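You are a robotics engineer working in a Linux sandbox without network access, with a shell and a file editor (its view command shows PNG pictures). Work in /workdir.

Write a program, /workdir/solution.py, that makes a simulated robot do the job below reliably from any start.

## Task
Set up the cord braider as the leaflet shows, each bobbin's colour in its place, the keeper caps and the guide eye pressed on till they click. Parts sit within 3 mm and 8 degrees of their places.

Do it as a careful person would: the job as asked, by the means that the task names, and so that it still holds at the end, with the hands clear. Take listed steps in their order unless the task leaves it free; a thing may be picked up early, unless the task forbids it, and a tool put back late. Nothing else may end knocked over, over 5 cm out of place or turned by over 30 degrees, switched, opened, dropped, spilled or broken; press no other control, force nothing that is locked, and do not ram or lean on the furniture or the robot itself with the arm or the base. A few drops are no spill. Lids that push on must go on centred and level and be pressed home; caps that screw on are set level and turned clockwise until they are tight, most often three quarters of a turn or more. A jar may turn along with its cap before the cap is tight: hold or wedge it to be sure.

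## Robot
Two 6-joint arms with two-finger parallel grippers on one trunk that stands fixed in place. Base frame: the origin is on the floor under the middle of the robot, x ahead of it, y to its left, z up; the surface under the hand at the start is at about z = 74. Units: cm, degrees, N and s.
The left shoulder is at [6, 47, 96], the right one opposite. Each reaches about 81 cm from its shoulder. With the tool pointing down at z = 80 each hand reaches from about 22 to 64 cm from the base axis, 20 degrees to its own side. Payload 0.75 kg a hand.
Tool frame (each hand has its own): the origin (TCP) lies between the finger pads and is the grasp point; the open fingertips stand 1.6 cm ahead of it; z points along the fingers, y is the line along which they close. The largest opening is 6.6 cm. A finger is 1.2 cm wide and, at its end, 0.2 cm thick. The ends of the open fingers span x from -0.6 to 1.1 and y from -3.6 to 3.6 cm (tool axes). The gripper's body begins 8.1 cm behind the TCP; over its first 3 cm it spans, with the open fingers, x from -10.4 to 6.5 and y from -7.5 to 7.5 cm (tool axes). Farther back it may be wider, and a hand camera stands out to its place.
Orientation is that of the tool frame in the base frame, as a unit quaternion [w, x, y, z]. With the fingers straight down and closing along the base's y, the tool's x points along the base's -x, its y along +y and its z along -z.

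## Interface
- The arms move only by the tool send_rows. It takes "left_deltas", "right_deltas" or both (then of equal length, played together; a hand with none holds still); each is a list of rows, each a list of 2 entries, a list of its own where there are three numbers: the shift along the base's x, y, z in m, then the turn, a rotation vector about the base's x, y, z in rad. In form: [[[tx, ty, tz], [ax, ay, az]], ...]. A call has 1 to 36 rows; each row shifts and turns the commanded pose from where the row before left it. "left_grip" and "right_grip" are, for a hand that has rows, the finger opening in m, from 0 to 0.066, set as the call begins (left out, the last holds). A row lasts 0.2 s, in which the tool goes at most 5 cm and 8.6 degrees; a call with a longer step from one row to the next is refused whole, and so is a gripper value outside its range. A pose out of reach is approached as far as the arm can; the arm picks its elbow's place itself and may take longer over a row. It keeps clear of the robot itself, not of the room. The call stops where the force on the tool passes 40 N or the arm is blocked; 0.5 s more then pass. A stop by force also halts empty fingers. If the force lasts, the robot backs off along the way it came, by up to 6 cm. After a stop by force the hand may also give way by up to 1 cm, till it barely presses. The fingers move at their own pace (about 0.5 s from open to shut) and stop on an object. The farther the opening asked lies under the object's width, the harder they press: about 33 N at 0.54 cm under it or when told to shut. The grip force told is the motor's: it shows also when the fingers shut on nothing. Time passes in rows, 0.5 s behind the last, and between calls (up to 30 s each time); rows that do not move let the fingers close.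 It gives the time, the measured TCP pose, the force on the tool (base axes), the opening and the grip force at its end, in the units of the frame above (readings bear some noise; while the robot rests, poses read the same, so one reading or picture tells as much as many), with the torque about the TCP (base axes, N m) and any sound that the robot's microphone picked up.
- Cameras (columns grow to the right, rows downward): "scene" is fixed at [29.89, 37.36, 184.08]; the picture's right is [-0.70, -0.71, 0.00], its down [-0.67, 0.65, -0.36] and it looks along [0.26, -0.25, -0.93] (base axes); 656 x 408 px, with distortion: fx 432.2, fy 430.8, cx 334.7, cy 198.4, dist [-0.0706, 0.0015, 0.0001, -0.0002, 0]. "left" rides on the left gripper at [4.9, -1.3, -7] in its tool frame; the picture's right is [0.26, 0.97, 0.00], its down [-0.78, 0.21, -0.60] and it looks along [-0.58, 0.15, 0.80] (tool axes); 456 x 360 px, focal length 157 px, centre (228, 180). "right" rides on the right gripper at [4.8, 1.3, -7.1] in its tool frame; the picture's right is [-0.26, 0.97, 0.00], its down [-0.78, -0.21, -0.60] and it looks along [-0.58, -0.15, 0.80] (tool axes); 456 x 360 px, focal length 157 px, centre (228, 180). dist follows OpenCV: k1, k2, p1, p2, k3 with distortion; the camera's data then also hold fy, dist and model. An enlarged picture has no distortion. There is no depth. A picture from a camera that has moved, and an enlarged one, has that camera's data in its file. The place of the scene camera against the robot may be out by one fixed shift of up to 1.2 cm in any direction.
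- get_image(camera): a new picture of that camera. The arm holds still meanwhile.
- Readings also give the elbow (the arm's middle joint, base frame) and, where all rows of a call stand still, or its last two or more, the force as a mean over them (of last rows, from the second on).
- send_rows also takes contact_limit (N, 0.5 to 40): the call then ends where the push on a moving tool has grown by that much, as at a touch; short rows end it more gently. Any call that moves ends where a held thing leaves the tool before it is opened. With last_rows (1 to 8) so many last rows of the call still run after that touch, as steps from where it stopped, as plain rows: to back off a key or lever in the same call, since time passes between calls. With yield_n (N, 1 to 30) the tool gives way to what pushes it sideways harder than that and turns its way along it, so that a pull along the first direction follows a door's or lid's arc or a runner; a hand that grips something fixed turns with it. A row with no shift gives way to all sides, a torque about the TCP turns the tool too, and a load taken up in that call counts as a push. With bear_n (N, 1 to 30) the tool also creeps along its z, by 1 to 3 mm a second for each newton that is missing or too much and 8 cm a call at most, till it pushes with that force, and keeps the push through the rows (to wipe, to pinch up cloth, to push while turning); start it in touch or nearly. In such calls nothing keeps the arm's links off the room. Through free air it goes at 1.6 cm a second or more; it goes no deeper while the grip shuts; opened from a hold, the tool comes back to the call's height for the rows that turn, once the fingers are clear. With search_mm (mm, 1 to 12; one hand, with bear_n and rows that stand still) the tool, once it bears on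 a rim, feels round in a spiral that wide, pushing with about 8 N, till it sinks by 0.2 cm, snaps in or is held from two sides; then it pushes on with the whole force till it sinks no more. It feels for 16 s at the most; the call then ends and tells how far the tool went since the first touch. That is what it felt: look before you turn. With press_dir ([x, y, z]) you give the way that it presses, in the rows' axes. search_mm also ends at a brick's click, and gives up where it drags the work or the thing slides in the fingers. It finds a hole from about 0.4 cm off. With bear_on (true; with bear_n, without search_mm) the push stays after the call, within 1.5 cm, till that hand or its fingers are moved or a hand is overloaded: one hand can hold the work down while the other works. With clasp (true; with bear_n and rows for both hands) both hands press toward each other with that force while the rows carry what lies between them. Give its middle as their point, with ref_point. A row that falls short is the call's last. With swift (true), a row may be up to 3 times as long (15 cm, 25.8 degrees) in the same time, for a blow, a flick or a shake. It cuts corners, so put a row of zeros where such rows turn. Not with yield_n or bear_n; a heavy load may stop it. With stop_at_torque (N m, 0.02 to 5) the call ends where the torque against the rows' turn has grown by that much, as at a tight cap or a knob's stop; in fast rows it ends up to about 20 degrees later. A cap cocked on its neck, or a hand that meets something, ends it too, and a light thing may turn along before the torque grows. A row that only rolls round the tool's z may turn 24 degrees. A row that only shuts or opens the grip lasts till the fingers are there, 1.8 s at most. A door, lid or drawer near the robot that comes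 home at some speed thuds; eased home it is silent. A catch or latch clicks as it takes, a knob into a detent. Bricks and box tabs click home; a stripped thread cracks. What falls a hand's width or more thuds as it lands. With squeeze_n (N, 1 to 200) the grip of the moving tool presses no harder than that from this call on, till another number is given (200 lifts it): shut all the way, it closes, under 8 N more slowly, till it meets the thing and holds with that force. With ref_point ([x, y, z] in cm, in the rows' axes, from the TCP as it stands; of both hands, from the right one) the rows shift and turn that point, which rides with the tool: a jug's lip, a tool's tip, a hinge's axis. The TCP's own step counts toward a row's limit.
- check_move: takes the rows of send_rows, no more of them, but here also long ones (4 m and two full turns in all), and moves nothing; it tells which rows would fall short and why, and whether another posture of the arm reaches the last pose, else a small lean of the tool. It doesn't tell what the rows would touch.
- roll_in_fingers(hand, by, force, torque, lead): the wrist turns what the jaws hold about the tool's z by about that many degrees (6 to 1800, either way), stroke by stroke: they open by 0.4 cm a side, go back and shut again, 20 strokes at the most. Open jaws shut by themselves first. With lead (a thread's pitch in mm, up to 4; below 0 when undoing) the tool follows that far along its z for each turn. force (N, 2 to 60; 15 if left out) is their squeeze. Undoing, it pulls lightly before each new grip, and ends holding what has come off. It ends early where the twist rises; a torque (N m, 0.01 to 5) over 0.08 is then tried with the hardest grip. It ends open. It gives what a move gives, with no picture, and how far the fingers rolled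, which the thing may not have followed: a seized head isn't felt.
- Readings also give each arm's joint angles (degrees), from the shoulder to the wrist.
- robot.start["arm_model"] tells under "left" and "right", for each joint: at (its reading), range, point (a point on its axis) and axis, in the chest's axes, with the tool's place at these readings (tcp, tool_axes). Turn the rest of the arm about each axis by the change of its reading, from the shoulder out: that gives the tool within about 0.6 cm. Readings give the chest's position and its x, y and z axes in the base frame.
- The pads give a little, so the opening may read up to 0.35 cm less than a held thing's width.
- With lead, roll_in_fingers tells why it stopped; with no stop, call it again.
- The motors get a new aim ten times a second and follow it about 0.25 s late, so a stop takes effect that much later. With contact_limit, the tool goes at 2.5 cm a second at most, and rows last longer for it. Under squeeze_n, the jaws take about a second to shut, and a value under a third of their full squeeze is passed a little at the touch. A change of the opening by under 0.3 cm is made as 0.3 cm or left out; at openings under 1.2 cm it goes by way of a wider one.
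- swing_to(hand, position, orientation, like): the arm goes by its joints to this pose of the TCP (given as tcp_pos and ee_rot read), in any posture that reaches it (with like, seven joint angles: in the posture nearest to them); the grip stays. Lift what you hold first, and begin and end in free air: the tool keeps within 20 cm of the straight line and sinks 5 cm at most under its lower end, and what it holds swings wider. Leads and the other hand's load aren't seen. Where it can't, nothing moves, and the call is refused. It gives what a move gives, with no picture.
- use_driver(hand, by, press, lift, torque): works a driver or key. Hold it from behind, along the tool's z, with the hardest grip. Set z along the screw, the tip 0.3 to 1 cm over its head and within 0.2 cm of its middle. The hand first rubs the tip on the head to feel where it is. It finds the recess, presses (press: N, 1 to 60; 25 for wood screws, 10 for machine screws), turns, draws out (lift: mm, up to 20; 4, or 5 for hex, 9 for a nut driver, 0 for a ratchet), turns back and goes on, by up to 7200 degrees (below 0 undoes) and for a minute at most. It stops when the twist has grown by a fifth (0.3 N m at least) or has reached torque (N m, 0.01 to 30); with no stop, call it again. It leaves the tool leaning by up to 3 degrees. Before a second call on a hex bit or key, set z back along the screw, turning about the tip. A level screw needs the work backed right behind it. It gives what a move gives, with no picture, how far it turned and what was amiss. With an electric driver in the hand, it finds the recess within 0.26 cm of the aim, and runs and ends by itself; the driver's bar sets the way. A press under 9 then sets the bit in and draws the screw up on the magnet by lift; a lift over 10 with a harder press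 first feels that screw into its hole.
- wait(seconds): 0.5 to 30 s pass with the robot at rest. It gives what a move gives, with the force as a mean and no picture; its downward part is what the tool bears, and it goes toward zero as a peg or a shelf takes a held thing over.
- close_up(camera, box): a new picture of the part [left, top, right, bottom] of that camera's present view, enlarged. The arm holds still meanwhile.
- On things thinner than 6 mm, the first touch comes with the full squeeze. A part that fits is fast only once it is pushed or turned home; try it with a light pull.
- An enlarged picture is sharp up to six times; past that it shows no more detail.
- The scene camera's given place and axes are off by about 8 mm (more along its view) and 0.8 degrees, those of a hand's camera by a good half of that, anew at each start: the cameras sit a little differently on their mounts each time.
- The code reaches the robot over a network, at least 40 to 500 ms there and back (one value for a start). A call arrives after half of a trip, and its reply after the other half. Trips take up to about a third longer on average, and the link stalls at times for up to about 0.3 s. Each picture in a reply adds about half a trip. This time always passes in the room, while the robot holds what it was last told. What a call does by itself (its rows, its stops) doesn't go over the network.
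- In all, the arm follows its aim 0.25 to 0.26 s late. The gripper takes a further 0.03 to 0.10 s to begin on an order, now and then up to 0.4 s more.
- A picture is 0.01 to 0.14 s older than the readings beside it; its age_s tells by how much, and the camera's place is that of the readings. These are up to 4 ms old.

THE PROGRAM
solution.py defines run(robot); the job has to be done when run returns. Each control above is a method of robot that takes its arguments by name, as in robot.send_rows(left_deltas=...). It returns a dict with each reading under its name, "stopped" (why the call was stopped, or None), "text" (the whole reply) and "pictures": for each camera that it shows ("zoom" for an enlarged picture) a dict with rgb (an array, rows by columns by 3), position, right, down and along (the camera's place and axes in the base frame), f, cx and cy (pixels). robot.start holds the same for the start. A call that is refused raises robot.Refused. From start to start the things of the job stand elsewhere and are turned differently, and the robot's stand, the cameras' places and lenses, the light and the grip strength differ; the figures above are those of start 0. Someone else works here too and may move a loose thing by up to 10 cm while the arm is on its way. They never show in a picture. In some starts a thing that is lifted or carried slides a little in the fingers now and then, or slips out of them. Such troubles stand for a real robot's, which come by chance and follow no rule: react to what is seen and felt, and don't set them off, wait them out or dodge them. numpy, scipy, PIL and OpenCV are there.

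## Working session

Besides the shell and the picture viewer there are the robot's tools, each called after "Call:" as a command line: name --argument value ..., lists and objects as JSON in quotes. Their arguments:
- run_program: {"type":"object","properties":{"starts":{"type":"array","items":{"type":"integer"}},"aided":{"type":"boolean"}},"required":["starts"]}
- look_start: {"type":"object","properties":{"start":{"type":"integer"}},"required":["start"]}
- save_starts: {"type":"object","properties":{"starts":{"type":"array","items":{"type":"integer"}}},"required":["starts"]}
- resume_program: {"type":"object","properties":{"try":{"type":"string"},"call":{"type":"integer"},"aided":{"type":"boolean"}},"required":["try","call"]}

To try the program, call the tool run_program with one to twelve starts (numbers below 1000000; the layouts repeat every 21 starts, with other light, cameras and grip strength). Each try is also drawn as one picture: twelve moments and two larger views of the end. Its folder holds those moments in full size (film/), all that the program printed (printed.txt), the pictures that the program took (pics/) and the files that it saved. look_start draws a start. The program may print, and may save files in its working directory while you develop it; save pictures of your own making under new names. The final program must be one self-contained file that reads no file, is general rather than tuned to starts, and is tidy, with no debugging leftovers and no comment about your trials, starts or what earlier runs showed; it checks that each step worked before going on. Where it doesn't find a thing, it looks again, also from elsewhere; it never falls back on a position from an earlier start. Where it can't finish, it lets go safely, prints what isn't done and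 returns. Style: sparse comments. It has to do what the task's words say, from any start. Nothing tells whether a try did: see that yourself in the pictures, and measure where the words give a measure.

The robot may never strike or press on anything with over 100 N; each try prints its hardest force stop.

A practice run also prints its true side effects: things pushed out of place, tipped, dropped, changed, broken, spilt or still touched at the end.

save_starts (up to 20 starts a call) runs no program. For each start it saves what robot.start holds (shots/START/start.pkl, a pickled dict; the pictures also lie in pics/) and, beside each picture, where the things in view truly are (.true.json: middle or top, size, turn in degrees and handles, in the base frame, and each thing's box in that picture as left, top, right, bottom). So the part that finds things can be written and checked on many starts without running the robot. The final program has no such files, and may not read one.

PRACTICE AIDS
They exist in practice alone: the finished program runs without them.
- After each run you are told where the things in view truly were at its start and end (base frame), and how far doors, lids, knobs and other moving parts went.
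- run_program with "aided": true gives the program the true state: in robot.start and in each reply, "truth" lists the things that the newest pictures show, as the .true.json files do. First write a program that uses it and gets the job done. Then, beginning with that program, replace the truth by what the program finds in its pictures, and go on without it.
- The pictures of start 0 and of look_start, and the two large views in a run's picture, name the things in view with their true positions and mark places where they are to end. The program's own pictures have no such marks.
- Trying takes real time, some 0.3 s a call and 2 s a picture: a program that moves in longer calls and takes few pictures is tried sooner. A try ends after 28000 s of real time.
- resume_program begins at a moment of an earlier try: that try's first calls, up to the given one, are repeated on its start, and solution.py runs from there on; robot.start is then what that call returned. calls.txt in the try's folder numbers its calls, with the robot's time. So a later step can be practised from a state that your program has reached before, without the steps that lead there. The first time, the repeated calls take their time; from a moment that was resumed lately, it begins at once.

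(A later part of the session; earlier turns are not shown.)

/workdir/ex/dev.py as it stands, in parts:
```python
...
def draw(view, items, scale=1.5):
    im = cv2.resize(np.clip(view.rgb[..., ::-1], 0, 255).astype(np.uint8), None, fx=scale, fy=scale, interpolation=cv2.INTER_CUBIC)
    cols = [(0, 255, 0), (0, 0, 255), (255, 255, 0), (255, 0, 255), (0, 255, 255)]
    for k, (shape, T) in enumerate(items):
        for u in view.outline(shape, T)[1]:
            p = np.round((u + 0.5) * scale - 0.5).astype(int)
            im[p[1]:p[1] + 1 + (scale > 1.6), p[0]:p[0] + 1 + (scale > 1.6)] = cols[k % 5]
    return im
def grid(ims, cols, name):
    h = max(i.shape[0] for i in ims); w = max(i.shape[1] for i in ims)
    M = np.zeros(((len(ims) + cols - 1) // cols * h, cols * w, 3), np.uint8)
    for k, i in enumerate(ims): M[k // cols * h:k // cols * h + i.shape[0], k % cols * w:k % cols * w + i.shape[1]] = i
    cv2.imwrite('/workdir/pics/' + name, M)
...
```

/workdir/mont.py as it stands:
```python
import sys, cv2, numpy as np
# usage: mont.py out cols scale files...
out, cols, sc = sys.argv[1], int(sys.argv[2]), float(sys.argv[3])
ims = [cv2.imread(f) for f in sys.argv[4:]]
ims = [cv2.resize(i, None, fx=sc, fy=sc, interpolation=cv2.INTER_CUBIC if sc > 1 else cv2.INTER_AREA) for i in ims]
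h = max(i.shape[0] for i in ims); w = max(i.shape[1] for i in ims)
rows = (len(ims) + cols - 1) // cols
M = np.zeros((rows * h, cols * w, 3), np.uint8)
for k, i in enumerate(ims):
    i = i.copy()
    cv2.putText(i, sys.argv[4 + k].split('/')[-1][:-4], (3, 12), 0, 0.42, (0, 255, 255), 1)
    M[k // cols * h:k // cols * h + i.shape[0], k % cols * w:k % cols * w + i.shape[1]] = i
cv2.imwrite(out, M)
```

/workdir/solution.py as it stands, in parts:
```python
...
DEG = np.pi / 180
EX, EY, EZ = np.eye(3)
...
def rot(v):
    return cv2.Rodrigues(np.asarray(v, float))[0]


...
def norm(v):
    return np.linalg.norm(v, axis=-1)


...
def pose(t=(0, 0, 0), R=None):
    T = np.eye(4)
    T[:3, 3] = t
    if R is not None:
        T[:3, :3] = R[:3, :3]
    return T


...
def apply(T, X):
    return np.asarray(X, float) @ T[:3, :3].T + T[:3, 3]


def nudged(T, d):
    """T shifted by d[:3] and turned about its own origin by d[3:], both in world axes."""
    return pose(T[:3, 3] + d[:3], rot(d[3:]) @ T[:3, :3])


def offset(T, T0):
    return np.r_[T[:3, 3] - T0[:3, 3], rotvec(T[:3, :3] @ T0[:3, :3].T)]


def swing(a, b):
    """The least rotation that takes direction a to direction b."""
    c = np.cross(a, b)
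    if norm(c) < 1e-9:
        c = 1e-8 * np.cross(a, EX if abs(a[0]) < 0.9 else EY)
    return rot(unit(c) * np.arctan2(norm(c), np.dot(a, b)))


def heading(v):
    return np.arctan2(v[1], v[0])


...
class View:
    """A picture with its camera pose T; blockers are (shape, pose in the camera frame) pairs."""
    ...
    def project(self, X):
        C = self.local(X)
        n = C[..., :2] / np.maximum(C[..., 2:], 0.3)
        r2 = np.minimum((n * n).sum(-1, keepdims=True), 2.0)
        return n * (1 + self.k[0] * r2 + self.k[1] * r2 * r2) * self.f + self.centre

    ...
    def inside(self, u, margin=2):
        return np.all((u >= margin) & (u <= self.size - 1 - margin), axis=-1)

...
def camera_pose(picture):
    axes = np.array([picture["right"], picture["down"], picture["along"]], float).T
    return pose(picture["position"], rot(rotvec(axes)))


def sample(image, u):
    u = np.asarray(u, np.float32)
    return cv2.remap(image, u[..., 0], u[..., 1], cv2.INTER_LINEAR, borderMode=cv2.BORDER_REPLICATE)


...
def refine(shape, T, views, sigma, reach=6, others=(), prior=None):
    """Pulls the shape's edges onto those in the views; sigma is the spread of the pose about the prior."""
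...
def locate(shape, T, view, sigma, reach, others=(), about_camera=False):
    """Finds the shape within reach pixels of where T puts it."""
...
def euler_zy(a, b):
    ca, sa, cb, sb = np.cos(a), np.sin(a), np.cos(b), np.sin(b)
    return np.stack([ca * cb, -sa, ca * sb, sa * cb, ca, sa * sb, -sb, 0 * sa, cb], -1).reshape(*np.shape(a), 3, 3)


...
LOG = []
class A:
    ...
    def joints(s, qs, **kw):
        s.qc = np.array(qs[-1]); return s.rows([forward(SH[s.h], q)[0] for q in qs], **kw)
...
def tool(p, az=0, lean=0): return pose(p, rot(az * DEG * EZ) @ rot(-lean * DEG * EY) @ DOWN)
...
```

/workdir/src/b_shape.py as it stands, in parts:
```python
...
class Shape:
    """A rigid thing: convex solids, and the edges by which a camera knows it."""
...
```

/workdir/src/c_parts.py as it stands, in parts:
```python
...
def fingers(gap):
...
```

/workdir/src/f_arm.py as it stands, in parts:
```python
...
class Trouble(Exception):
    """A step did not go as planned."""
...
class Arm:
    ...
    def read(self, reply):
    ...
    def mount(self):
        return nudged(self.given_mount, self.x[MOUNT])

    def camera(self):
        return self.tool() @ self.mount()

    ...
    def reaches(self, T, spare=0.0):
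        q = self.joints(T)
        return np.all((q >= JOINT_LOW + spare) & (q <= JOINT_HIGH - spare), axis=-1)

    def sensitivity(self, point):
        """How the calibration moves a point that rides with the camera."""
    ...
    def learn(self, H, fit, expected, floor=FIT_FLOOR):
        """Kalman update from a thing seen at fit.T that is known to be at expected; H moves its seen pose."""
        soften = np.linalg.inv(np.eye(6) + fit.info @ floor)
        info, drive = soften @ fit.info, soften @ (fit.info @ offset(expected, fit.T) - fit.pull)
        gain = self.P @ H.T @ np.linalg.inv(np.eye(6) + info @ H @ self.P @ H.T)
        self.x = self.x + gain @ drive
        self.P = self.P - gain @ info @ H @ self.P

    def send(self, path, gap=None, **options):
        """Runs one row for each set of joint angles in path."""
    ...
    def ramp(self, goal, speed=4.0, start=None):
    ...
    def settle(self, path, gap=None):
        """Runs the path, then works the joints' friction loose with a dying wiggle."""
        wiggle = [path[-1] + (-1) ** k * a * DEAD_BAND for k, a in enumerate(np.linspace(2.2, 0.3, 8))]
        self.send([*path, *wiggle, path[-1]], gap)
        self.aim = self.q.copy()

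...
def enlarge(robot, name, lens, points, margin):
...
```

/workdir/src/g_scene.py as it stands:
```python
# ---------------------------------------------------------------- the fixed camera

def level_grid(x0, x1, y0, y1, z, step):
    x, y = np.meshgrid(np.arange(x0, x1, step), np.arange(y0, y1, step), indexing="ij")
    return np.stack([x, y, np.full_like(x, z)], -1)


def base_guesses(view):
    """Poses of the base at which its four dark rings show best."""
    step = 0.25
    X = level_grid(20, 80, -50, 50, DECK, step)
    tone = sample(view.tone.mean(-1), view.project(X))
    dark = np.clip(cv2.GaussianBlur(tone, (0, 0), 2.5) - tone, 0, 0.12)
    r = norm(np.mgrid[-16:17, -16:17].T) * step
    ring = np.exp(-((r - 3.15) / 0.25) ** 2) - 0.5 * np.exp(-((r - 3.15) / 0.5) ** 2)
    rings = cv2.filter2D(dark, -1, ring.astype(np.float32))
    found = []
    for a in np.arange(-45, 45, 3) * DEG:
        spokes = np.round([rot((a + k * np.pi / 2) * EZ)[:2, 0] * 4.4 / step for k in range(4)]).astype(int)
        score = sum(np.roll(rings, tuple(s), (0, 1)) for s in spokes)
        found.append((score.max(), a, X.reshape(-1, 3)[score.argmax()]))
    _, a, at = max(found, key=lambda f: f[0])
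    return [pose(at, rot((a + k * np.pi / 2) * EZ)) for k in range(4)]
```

View /workdir/pics/a.png

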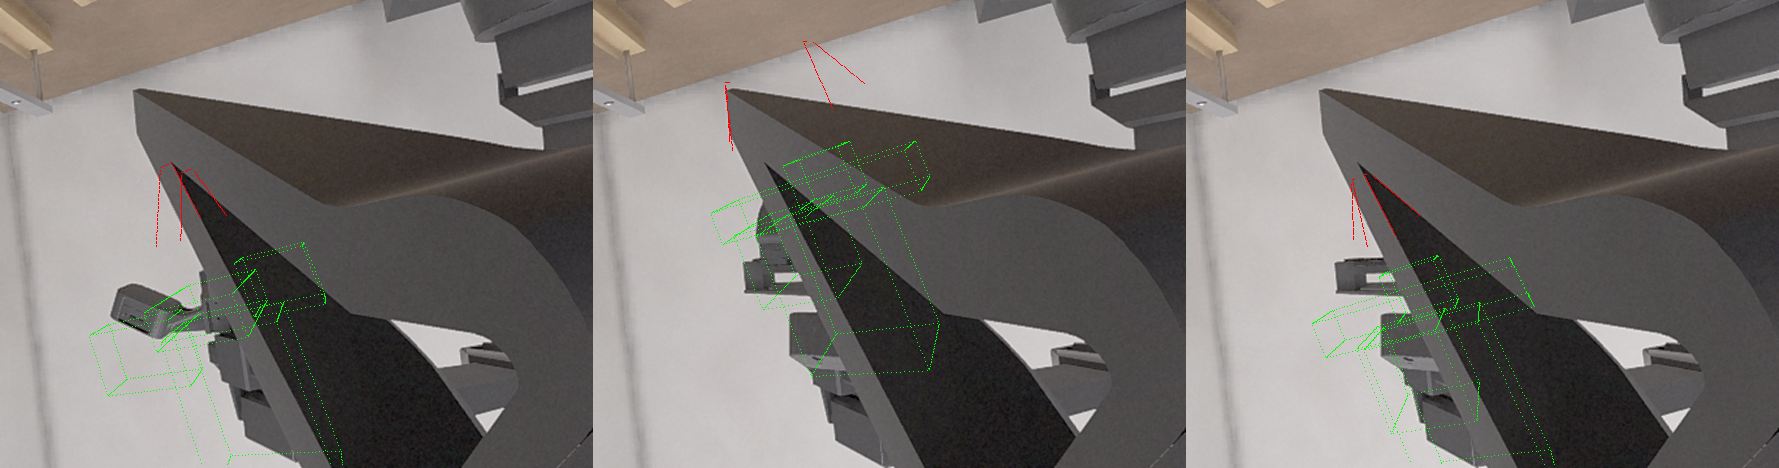

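```bash
cd /workdir; python - <<'E'
s=open('src/g_scene.py').read()
s=s.replace('''def base_guesses(view):
    """Poses of the base at which its four dark rings show best."""''','''def base_guess(view):
    """The pose of the base at which its four dark rings show best."""''')
s=s.replace("    return [pose(at, rot((a + k * np.pi / 2) * EZ)) for k in range(4)]\n","    return pose(at, rot(a * EZ))\n")
s+='''

class Scene:
    """The fixed camera. The world's frame is the one in which it sees the deck level and at its known height."""

    def __init__(self, robot):
        self.robot = robot
        self.lens = View(robot.start["pictures"]["scene"])

    def view(self, points=None, margin=0.0):
        if points is None:
            return View(self.robot.get_image(camera="scene")["pictures"]["scene"], self.lens.T)
        return View(enlarge(self.robot, "scene", self.lens, points, margin), self.lens.T)

    def find_base(self):
        guess = base_guess(self.view())
        view = self.view(apply(guess, [(x, y, 0) for x in (-9, 9) for y in (-18, 11)]), 1.5)
        sigma = [1.5, 1.5, 1.2, DEG, DEG, 5 * DEG]
        fit = locate(BASE, guess, view, sigma, 20)
        fit = refine(BASE, fit.T, [view], sigma, 4, prior=guess)
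        if fit.share < 0.5:
            raise Trouble("the base does not show")
        eye = self.lens.T[:3, 3]
        level = pose(eye, swing(fit.T[:3, 2], EZ)) @ pose(-eye)
        level[2, 3] += DECK - (level @ fit.T)[2, 3]
        self.lens.T = level @ self.lens.T
        return level @ fit.T

    def tiles(self):
        width, height = self.lens.size
        corners = self.lens.project(level_grid(20, 82, -66, 62, TABLE, 4).reshape(-1, 3))
        views = []
        for left, top in itertools.product(np.linspace(0, width * 2 / 3, 4), np.linspace(0, height * 2 / 3, 4)):
            box = np.round([left, top, left + width / 3, top + height / 3])
            if np.all((corners > box[:2] + 15) & (corners < box[2:] - 15), axis=1).any():
                picture = self.robot.close_up(camera="scene", box=box.astype(int).tolist())["pictures"]["zoom"]
                views.append(View(picture, self.lens.T))
        return views
'''
open('src/g_scene.py','w').write(s)
E
cat > build.sh <<'E'
#!/bin/bash
# build.sh [extra files]: concatenates src (and experiment files) into solution.py
cd /workdir; cat src/*.py "$@" > solution.py; python -m pyflakes solution.py 2>/dev/null; python -c "compile(open('solution.py').read(),'s','exec')"
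E
chmod +x build.sh
cat > ex/x5.py <<'E'
import pickle
np.set_printoptions(suppress=True, precision=2, linewidth=200)
def hand_axes(azimuth, lean): return euler_zy(azimuth, np.pi - lean)
def run(robot):
    arms = [Arm(robot, 'left'), Arm(robot, 'right')]; scene = Scene(robot); LOG = []
    def park(a): a.send(a.ramp(a.joints(pose((25, 62 * a.side, 105), hand_axes(0.6 * a.side, 0)))))
    for a in arms: park(a)
    B = scene.find_base(); print('base', B[:3, 3], heading(B[:3, 0]) / DEG, offset(scene.lens.T, camera_pose(robot.start['pictures']['scene'])) / [1, 1, 1, DEG, DEG, DEG])
    print(len(scene.tiles()), 'tiles'); pickle.dump((B, scene.lens.T), open('frame.pkl', 'wb'))
    def vantage(a, X, dist, zmin, used):
        az, lean = np.meshgrid(np.arange(-180, 180, 10) * DEG, np.arange(-10, 40, 5) * DEG); R = hand_axes(az.ravel(), lean.ravel()); M = a.mount()
        T = np.tile(np.eye(4), (len(R), 1, 1)); T[:, :3, :3] = R; T[:, :3, 3] = X - R @ (M[:3, 2] * dist + M[:3, 3])
        ok = a.reaches(T, 4 * DEG) & (T[:, 2, 3] > zmin); T = T[ok]; q = a.joints(T)
        ok = (abs(q[:, 3]) < 1.3) & (abs(q[:, 5]) < 1.7); T, q = T[ok], q[ok]
        if not len(T): return None
        return T[np.argmax(np.min([norm((q - u) * [2, 2, 2, 1, 1, .5]) for u in used], 0)) if used else np.argmin(norm(q[:, 3:] - [0, 1.2, 0]))]
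    for a in arms:
        used = []
        for dist in (34, 30, 26, 30, 26):
            T = vantage(a, B[:3, 3], dist, 93, used)
            if T is None: print('none'); continue
            used.append(a.joints(T)); a.settle(a.ramp(used[-1]))
            if len(used) == 1:
                v = a.view(apply(a.tool(), [(x, y, z) for x, z in ((0, 1.6), (1, -1)) for y in (-3.6, 3.6)]), 0.5); v.blockers = []
                F = fingers(a.gap); F.hulls = []; T0 = a.tool()
                f = locate(F, [nudged(T0, np.r_[d * v.T[:3, 2], 0, 0, 0]) for d in np.arange(-7, 8) * 0.15], v, [.4, .4, .4, .005, .005, .005], 35)
                H = a.sensitivity(f.T[:3, 3]); H[:, :9] = 0; H[:, LOCAL] = 0
                a.learn(H, f, T0); print(a.name, 'fingers', round(f.share, 2), a.x[MOUNT] / [1, 1, 1, DEG, DEG, DEG])
            v = a.view(apply(B, [(x, y, 0) for x in (-9, 9) for y in (-17, 11)]), 3 if len(used) == 1 else 1)
            H = a.sensitivity(B[:3, 3]); C = H @ a.P @ H.T; sd = np.sqrt(np.diag(C))
            f = locate(BASE, B, v, 2 * C + FIT_FLOOR * 100, int(np.clip(2.5 * sd[:3].max() / dist * v.f[0], 12, 70)), about_camera=True)
            print(a.name, (a.q / DEG).round(), 'share %.2f n %d' % (f.share, f.count), 'miss', offset(f.T, B) / [1, 1, 1, DEG, DEG, DEG], 'sd', sd / [1, 1, 1, DEG, DEG, DEG])
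            if f.share > 0.5: a.learn(a.sensitivity(f.T[:3, 3]), f, B)
        print(a.x[:3], a.x[ZERO] / DEG, a.x[MOUNT] / [1, 1, 1, DEG, DEG, DEG], a.x[LOCAL] / DEG)
        # small steps
        rng = np.random.default_rng(1)
        for lean, p in ((5, (42, 20 * a.side, 97)), (28, (52, 4 * a.side, 95))):
            a.settle(a.ramp(a.joints(pose(p, hand_axes(-0.7 * a.side, lean * DEG))))); q0 = a.aim.copy(); d = np.zeros(6); s = np.ones(6)
            for k in range(24):
                s = np.where(rng.random(6) < 0.25, -s, s); s = np.where(abs(d) > 2.5 * abs(DEAD_BAND), -np.sign(d), s)
                d = d + s * rng.uniform(0.1, 1.1, 6) * abs(DEAD_BAND) * (k % 6 != 5)
                a.send([q0 + d]); LOG.append((a.name, lean, a.aim.copy(), a.q.copy(), a.force))
        park(a)
    pickle.dump(LOG, open('log.pkl', 'wb'))
    if robot.start.get('truth'):
        L, R = arms
        for a, b, az in ((L, R, -30), (L, R, -120), (L, R, -75)):
            T = pose((34, 14, 98), hand_axes(az * DEG, 0)); a.settle(a.ramp(a.joints(T))); X = apply(a.tool(), (0, 0, -8))
            Rb = hand_axes(60 * DEG, 45 * DEG); M = b.mount(); b.settle(b.ramp(b.joints(pose(X - Rb @ (M[:3, 2] * 32 + M[:3, 3]), Rb))))
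            v = b.view(X, 13); pickle.dump((v, a.tool()) if 0 else (v.rgb, v.f, v.centre, v.T, a.tool()), open('hand%d.pkl' % -az, 'wb'))
            scene.view(X, 15)
E
./build.sh ex/x5.py
```

```text
(no output)
```

Call:
run_program --starts '[3]' --aided true

```text
start 3: the program ran to its end; ended at 194 s after 148 calls; force stops 0; side effects: none; picture: runs/008_start3/film.png
truly, at the start (base frame, cm): bobbin carrier middle [64.2, 16.6, 78.7], turned -153.0 degrees; red cord bobbin middle [22.1, -24.9, 76.6], turned 52.0 degrees; bobbin carrier middle [29.2, 40.8, 78.7], turned 100.0 degrees; gold cord bobbin middle [67.9, -38.6, 76.6], turned -144.0 degrees; bobbin carrier middle [68.6, 25.4, 78.7], turned -52.0 degrees; red cord bobbin middle [39.7, -46.5, 76.6], turned -3.0 degrees; bobbin carrier middle [46.2, 18.3, 78.7], turned -89.0 degrees; blue cord bobbin middle [27.4, -14.3, 76.6], turned 130.0 degrees; guide arch middle [58.5, 31.8, 81.4], turned -92.0 degrees; hand crank middle [55.2, -35.2, 78.5], turned -97.0 degrees; keeper cap middle [61.6, 2.0, 74.7], turned 94.0 degrees; keeper cap middle [45.6, -20.3, 74.7], turned 22.0 degrees; keeper cap middle [44.1, -25.4, 74.7], turned -4.0 degrees; keeper cap middle [65.0, -10.9, 74.7], turned 46.0 degrees; ceramic guide eye middle [32.2, -1.9, 74.9], turned -27.0 degrees; crank holder middle [55.3, -34.1, 75.8], turned -97.0 degrees
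truly, at the end (base frame, cm): bobbin carrier middle [64.2, 16.6, 78.7], turned -153.0 degrees; red cord bobbin middle [22.1, -24.9, 76.6], turned 52.0 degrees; bobbin carrier middle [29.2, 40.8, 78.7], turned 100.0 degrees; gold cord bobbin middle [67.9, -38.6, 76.6], turned -144.0 degrees; bobbin carrier middle [68.6, 25.4, 78.7], turned -52.0 degrees; red cord bobbin middle [39.7, -46.5, 76.6], turned -3.0 degrees; bobbin carrier middle [46.2, 18.3, 78.7], turned -89.0 degrees; blue cord bobbin middle [27.4, -14.3, 76.6], turned 130.0 degrees; guide arch middle [58.5, 31.8, 81.4], turned -92.0 degrees; hand crank middle [55.2, -35.2, 78.5], turned -97.0 degrees; keeper cap middle [61.6, 2.0, 74.7], turned 94.0 degrees; keeper cap middle [45.6, -20.3, 74.7], turned 22.0 degrees; keeper cap middle [44.1, -25.4, 74.7], turned -4.0 degrees; keeper cap middle [65.0, -10.9, 74.7], turned 46.0 degrees; ceramic guide eye middle [32.2, -1.9, 74.9], turned -27.0 degrees; carrier holder middle [45.2, 29.0, 75.1], turned -90.0 degrees
base [48.96  1.72 78.4 ] -0.2076739503256386 [ 0.    0.    0.41  0.01  0.44 -0.  ]
16 tiles
left fingers 0.96 [ 0.32 -0.1  -0.3  -0.12 -0.3  -0.24]
left [-49.  12.  95.  -1.  65.   1.] share 0.93 n 1072 miss [ 0.43  0.06  0.4   4.05 -4.85 -4.87] sd [2.84 2.98 3.5  4.08 3.84 3.45]
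left [-34.  52.  31.  -1.  98.  89.] share 0.95 n 1042 miss [ 0.04 -0.21  0.25 -0.5   0.14 -0.39] sd [0.46 0.51 0.47 0.58 0.66 0.46]
none
left [-62.  42.  49.  11.  88. -48.] share 0.93 n 1000 miss [-0.21  0.05 -0.09  0.09 -0.12 -0.06] sd [0.32 0.38 0.35 0.59 0.52 0.41]
none
[ 0.47  0.48 -0.31] [ 1.5   0.05 -0.63 -6.06  0.52 -1.86] [ 0.3  -0.09 -0.32 -0.05 -0.12 -0.2 ] [ 0.05 -0.03 -0.04  0.03 -0.01 -0.02]
right fingers 0.99 [ 0.22 -0.   -0.17 -0.01  0.37  0.02]
right [53. 17. 88.  0. 65.  3.] share 0.89 n 1059 miss [ 0.91 -0.95 -0.05 -2.94 -2.09 -0.45] sd [2.78 3.03 3.55 4.19 3.73 3.43]
right [ 37.  51.  33.   3.  97. -70.] share 0.92 n 1034 miss [0.02 0.35 0.27 0.31 0.22 0.21] sd [0.44 0.48 0.45 0.58 0.62 0.45]
none
right [59. 39. 53. -8. 86. 30.] share 0.92 n 1002 miss [-0.06 -0.15  0.09 -0.24 -0.41 -0.16] sd [0.31 0.36 0.36 0.56 0.48 0.4 ]
none
[-0.18 -0.59 -0.27] [-1.07 -0.15 -0.15  3.89 -0.94 -2.46] [ 0.19 -0.02 -0.2  -0.07  0.63 -0.01] [-0.07  0.02  0.    0.12 -0.09 -0.1 ]
```

```bash
cd /workdir; cat > ex/t3.py <<'E'
exec(open('/workdir/ex/dev.py').read())
H=Shape(0.25)
for lo,hi in HAND_BLOCKS: H.box(lo,hi)
H.hulls=[]; F=fingers(6.6); F.hulls=[]
ims=[]
for az in (30,75,120):
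    rgb,f,c,T,P=pickle.load(open(f'runs/008_start3/hand{az}.pkl','rb'))
    v=View(dict(rgb=255*(rgb/255)**0.55,f=f[0],cx=c[0]+.5,cy=c[1]+.5),T)
    ims.append(draw(v,[(H,P),(F,P)],1.4))
grid(ims,3,'a.png')
L=pickle.load(open('runs/008_start3/log.pkl','rb'))
for k in range(4):
    A=np.array([l[2] for l in L[24*k:24*k+24]])/DEG; Q=np.array([l[3] for l in L[24*k:24*k+24]])/DEG
    print(L[24*k][:2],Q[0].round())
    for j in range(6):
        best=None
        for lo in np.arange(-2,1,.02):
            for hi in np.arange(lo,2,.02):
                e=Q[1:,j]-np.clip(Q[:-1,j],A[1:,j]-hi,A[1:,j]-lo); s=(e**2).mean()**.5
                if best is None or s<best[0]: best=(s,lo,hi,abs(e).max())
        print('  j',j,'rms %.3f lo %.2f hi %.2f max %.2f'%best)
    if k==1:
        for j in (0,1,2,4): print(np.round(A[:,j]-Q[0,j],2)); print(np.round(Q[:,j]-Q[0,j],2)); print()
E
python ex/t3.py
```

```text
('left', 5) [-39.  16.  85.   4.  75.   6.]
  j 0 rms 0.072 lo -0.42 hi 0.36 max 0.17
  j 1 rms 0.070 lo -0.64 hi 0.64 max 0.20
  j 2 rms 0.101 lo -0.46 hi 0.24 max 0.26
  j 3 rms 0.075 lo -0.12 hi 0.14 max 0.18
  j 4 rms 0.123 lo -0.10 hi 0.04 max 0.24
  j 5 rms 0.080 lo -0.22 hi 0.34 max 0.28
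('left', 28) [-46.  40.  57.   8.  56.  -3.]
  j 0 rms 0.060 lo -0.48 hi 0.26 max 0.13
  j 1 rms 0.125 lo -0.74 hi 1.08 max 0.45
  j 2 rms 0.217 lo -0.44 hi 0.46 max 0.82
  j 3 rms 0.113 lo 0.02 hi 0.26 max 0.33
  j 4 rms 0.218 lo -0.42 hi -0.12 max 0.59
  j 5 rms 0.102 lo -0.48 hi 0.00 max 0.26
[ 0.25  0.62  0.68  0.81  0.91  0.91  0.82  1.1   0.9   0.64  0.57  0.57  0.5   0.4   0.27 -0.08 -0.12 -0.12 -0.28 -0.37 -0.52 -0.83 -0.73 -0.73]
[ 0.    0.27  0.37  0.53  0.71  0.72  0.74  0.95  0.95  0.95  0.96  0.95  0.91  0.92  0.85  0.42  0.39  0.27  0.27  0.2  -0.16 -0.41 -0.42 -0.42]

[ 0.94  1.44  1.58  0.97  1.28  1.28  0.79 -0.05 -0.71 -1.05 -1.33 -1.33 -1.78 -2.69 -1.73 -0.83 -0.59 -0.59 -0.21  0.27  1.21  1.75  1.9   1.9 ]
[ 0.    0.42  0.95  0.92  0.95  0.95  0.94  0.67  0.19 -0.26 -0.66 -0.7  -1.04 -2.08 -2.09 -2.09 -1.77 -1.7  -1.41 -0.69  0.05  0.65  0.74  0.73]

[-0.34 -0.91 -1.09 -1.64 -1.28 -1.28 -0.96 -0.68 -0.39  0.1   0.75  0.75  0.89  1.05  0.83  0.23 -0.02 -0.02 -0.51 -0.89 -1.53 -1.73 -1.62 -1.62]
[ 0.   -0.5  -1.48 -1.48 -1.5  -1.49 -1.37 -1.05 -1.07 -0.47  0.31  0.32  0.32  0.81  0.82  0.83  0.56  0.49  0.13 -0.68 -0.85 -1.04 -1.18 -1.14]

[-0.13 -0.28 -0.6  -0.49 -0.66 -0.66 -0.81 -0.53 -0.38 -0.26  0.03  0.03  0.24  0.36  0.68  0.54  0.4   0.4   0.16 -0.05 -0.09 -0.39 -0.45 -0.45]
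[ 0.    0.07  0.4  -0.38 -0.43 -0.41 -0.58 -0.59 -0.07 -0.1   0.19  0.22  0.7   0.61  0.81  0.83  0.83  0.79  0.52  0.5  -0.07 -0.47 -0.5  -0.56]

('right', 5) [38. 17. 84. -3. 76. -1.]
  j 0 rms 0.059 lo -0.28 hi 0.22 max 0.14
  j 1 rms 0.072 lo -0.68 hi 0.74 max 0.16
  j 2 rms 0.086 lo -0.44 hi 0.10 max 0.23
  j 3 rms 0.097 lo -0.18 hi 0.12 max 0.22
  j 4 rms 0.160 lo 0.30 hi 0.50 max 0.32
  j 5 rms 0.076 lo -0.46 hi 0.38 max 0.19
('right', 28) [45. 42. 53. -7. 58.  7.]
  j 0 rms 0.058 lo -0.20 hi 0.24 max 0.14
  j 1 rms 0.139 lo -1.18 hi 0.72 max 0.35
  j 2 rms 0.207 lo -0.12 hi 0.84 max 0.60
  j 3 rms 0.100 lo -0.20 hi 0.00 max 0.30
  j 4 rms 0.272 lo -0.38 hi -0.10 max 0.48
  j 5 rms 0.100 lo -0.46 hi 0.32 max 0.28
```

View /workdir/pics/a.png

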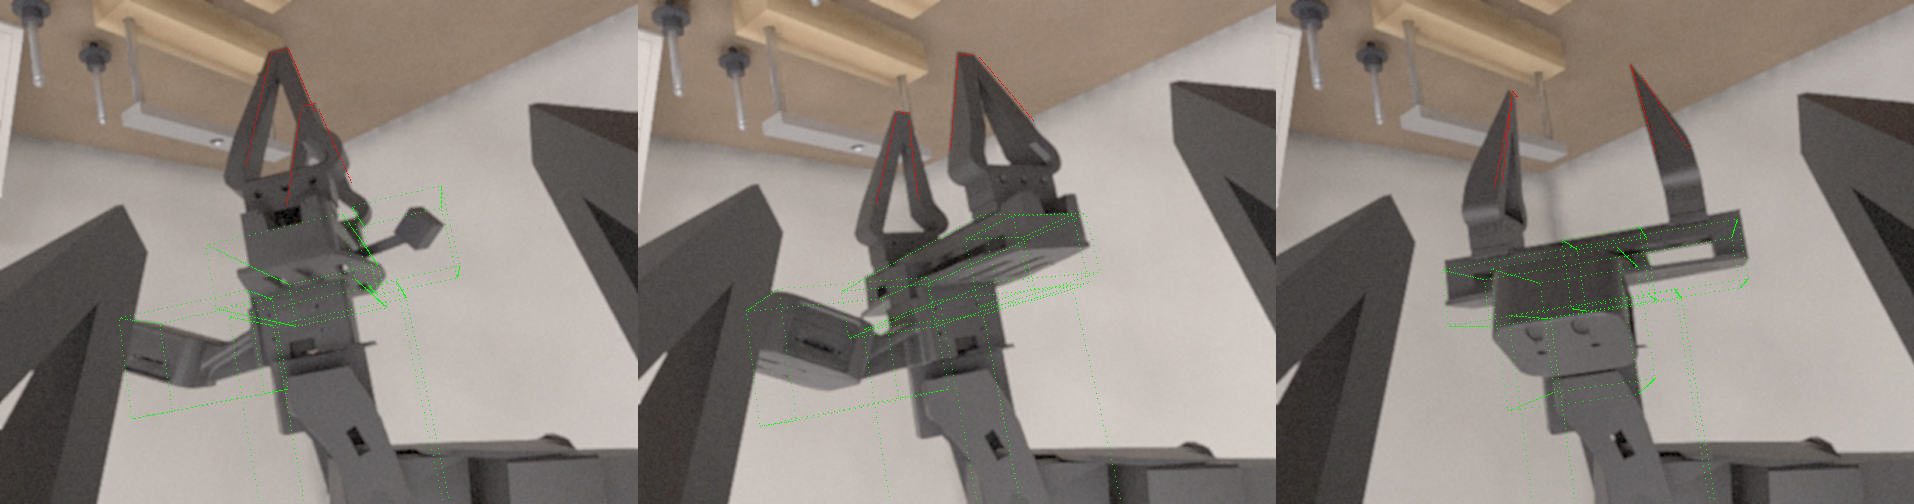

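```bash
cd /workdir
ls runs/008_start3/pics | head -8; cat runs/008_start3/pics/$(ls runs/008_start3/pics | grep json | sed -n 8p) | head -c 600; echo; python - <<'E'
import json
for s in (0,1,5,7,10,12,16):
    t=json.load(open(f'/workdir/shots/{s}/pics/000_scene.true.json'))['things']
    print(s,[(x['name'],x['centre'],x['size'],x['yaw']) for x in t if x['name'] in('guide arch','arch holder','hand crank','crank holder')])
E
cat > ex/t4.py <<'E'
exec(open('/workdir/ex/dev.py').read())
B,Tc=pickle.load(open('runs/008_start3/frame.pkl','rb'))
vs=[]
for f in sorted(glob.glob('runs/008_start3/pics/*zoom*.json'))[1:17]:
    d=json.load(open(f)); d['rgb']=cv2.imread(f[:-4]+'png')[...,::-1]; vs.append(View(d,Tc))
X=level_grid(10,100,-80,80,TABLE,0.125)[::-1,::-1]
M=np.zeros(X.shape,np.float32)
for v in vs:
    u=v.project(X); m=v.inside(u); M[m]=sample(v.rgb,u)[m]
cv2.imwrite('pics/a.png',M[...,::-1]); print(Tc[:3,3])
E
python ex/t4.py
```

```text
000_left.json
000_left.png
000_right.json
000_right.png
000_scene.json
000_scene.png
004_scene.json
004_scene.png
{"position": [16.41, 4.68, 181.81], "right": [-0.1823, -0.9832, 0.0], "down": [-0.9272, 0.1719, -0.3329], "along": [0.3274, -0.0607, -0.9429], "f": 1406.9, "cx": 984.6, "cy": 56.3, "age_s": 0.091}
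0 [('guide arch', [65.6, 48.3, 81.4], [20.4, 2.8, 13.7], -105.0), ('hand crank', [65.7, -17.1, 78.5], [7.0, 2.4, 5.0], -92.0)]
1 [('guide arch', [66.6, 32.0, 81.4], [20.4, 2.8, 13.7], -74.0), ('hand crank', [58.4, -26.8, 78.5], [7.0, 2.4, 5.0], -69.0)]
5 [('guide arch', [62.1, 37.1, 81.4], [20.4, 2.8, 13.7], -93.0), ('hand crank', [63.4, -8.6, 78.5], [7.0, 2.4, 5.0], -99.0)]
7 [('guide arch', [58.2, 41.8, 81.4], [20.4, 2.8, 13.7], -91.0), ('hand crank', [54.8, -22.5, 78.5], [7.0, 2.4, 5.0], -87.0)]
10 [('guide arch', [60.4, 13.0, 81.4], [20.4, 2.8, 13.7], -75.0), ('hand crank', [63.5, -42.0, 78.5], [7.0, 2.4, 5.0], -71.0)]
12 [('guide arch', [62.0, 44.2, 81.4], [20.4, 2.8, 13.7], -76.0), ('hand crank', [58.1, -12.3, 78.5], [7.0, 2.4, 5.0], -105.0), ('crank holder', [58.3, -11.3, 75.8], [15.5, 5.6, 3.6], -105.0)]
16 [('guide arch', [60.7, 30.2, 81.4], [20.4, 2.8, 13.7], -97.0), ('hand crank', [59.1, -35.8, 78.5], [7.0, 2.4, 5.0], -77.0)]
[ 16.41    4.68  182.225][ WARN:0@2.293] global loadsave.cpp:1063 imwrite_ Unsupported depth image for selected encoder is fallbacked to CV_8U.
```

View /workdir/pics/a.png

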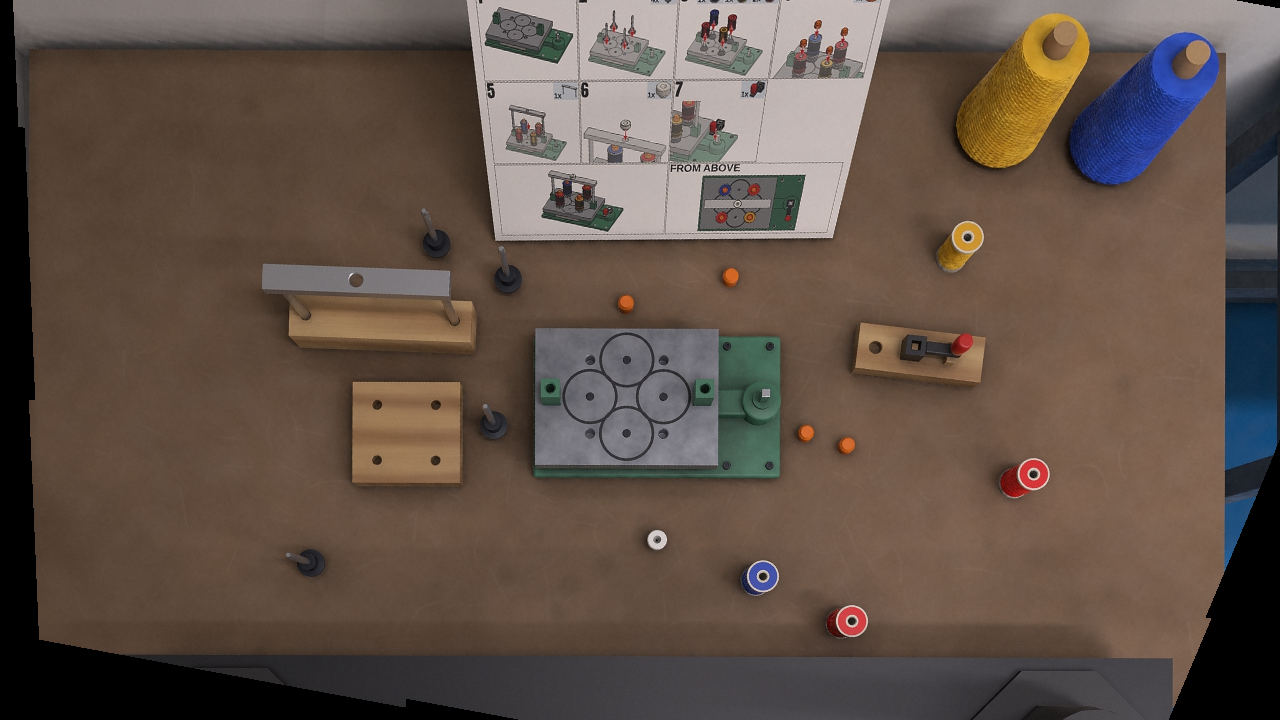

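```bash
cd /workdir; cat > ex/t5.py <<'E'
exec(open('/workdir/ex/dev.py').read())
import collections
bases=pickle.load(open('ex/bases.pkl','rb')); D=collections.defaultdict(list)
def hsv(c): return cv2.cvtColor(np.float32(c).reshape(-1,1,3),cv2.COLOR_RGB2HSV).reshape(-1,3)
for s in range(20):
    if s in (5,15): continue
    st=pickle.load(open(f'shots/{s}/start.pkl','rb')); v=View(st['pictures']['scene'])
    deck=np.median(sample(v.rgb,v.project(level_grid(-7,7,-7,7,DECK,1)+[*bases[s][:2],0])).reshape(-1,3),0)
    im=v.rgb/deck; D['deck'].append(deck)
    t=sample(im,v.project(level_grid(22,70,-60,60,TABLE,2))).reshape(-1,3); D['table'].append(hsv(np.median(t,0))[0])
    for x in json.load(open(f'shots/{s}/pics/000_scene.true.json'))['things']:
        l,t,r,b=x['box']; p=hsv(im[max(t,0):b+1,max(l,0):r+1].reshape(-1,3)); n=x['name']
        key=p[:,2] if 'eye' in n or 'holder' in n or n=='guide arch' else -p[:,2] if n=='bobbin carrier' else p[:,1]*p[:,2]
        D[n].append(np.median(p[key>=np.percentile(key,75)],0))
for k,a in D.items():
    a=np.array(a); 
    if k!='deck': a[:,0]=(a[:,0]+60)%360-60
    print(k.ljust(18),len(a),*[np.percentile(a[:,i],[0,10,50,90,100]).round(2) for i in range(3)])
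E
python ex/t5.py
```

```text
Traceback (most recent call last):
  File "/workdir/ex/t5.py", line 12, in <module>
    l,t,r,b=x['box']; p=hsv(im[max(t,0):b+1,max(l,0):r+1].reshape(-1,3)); n=x['name']
            ~^^^^^^^
KeyError: 'box'
```

```bash
cd /workdir; sed -i "s/        l,t,r,b=x\['box'\]/        if 'box' not in x: continue\n        l,t,r,b=x['box']/" ex/t5.py; python ex/t5.py; python mont.py pics/a.png 5 0.45 shots/{1,2,4,6,9,10,12,13,17,18}/pics/000_scene.png
```

```text
deck               18 [ 71.23  88.9  110.71 122.24 124.81] [ 69.76  90.91 109.36 120.97 123.2 ] [ 72.72  95.85 113.6  131.06 134.95]
table              18 [27.27 28.11 28.87 30.86 31.94] [0.33 0.34 0.36 0.38 0.38] [0.77 0.83 0.94 1.15 1.35]
bobbin carrier     66 [ 21.76  32.65 204.74 238.35 259.23] [0.05 0.07 0.09 0.12 0.32] [0.23 0.28 0.34 0.45 0.72]
red cord bobbin    32 [1.15 1.35 2.01 3.5  7.08] [0.51 0.59 0.7  0.82 0.84] [1.1  1.49 1.74 2.06 2.72]
gold cord bobbin   18 [37.54 37.71 38.51 39.43 39.55] [0.57 0.59 0.67 0.71 0.77] [1.59 1.66 1.85 2.09 2.71]
blue cord bobbin   17 [226.77 228.09 229.91 231.48 231.82] [0.5  0.54 0.59 0.66 0.72] [1.08 1.16 1.32 1.67 1.78]
guide arch         18 [27.49 31.65 32.75 33.86 36.29] [0.1  0.15 0.44 0.46 0.48] [1.05 1.13 1.29 1.47 1.96]
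hand crank         18 [ 4.19  7.24 19.66 28.76 30.29] [0.43 0.47 0.54 0.69 0.71] [1.04 1.17 1.49 1.61 2.03]
keeper cap         68 [20.4  21.75 23.07 24.12 25.63] [0.62 0.66 0.75 0.79 0.83] [1.21 1.63 2.   2.41 2.89]
ceramic guide eye  18 [28.51 31.8  38.28 56.97 62.07] [0.05 0.07 0.09 0.11 0.11] [1.54 1.7  2.02 2.37 2.5 ]
carrier holder     12 [29.13 30.76 32.38 33.39 33.59] [0.42 0.43 0.46 0.46 0.47] [0.79 1.17 1.35 1.65 1.73]
crank holder       4 [31.62 31.62 31.83 32.65 32.92] [0.44 0.44 0.44 0.45 0.45] [1.29 1.34 1.52 1.71 1.77]
```

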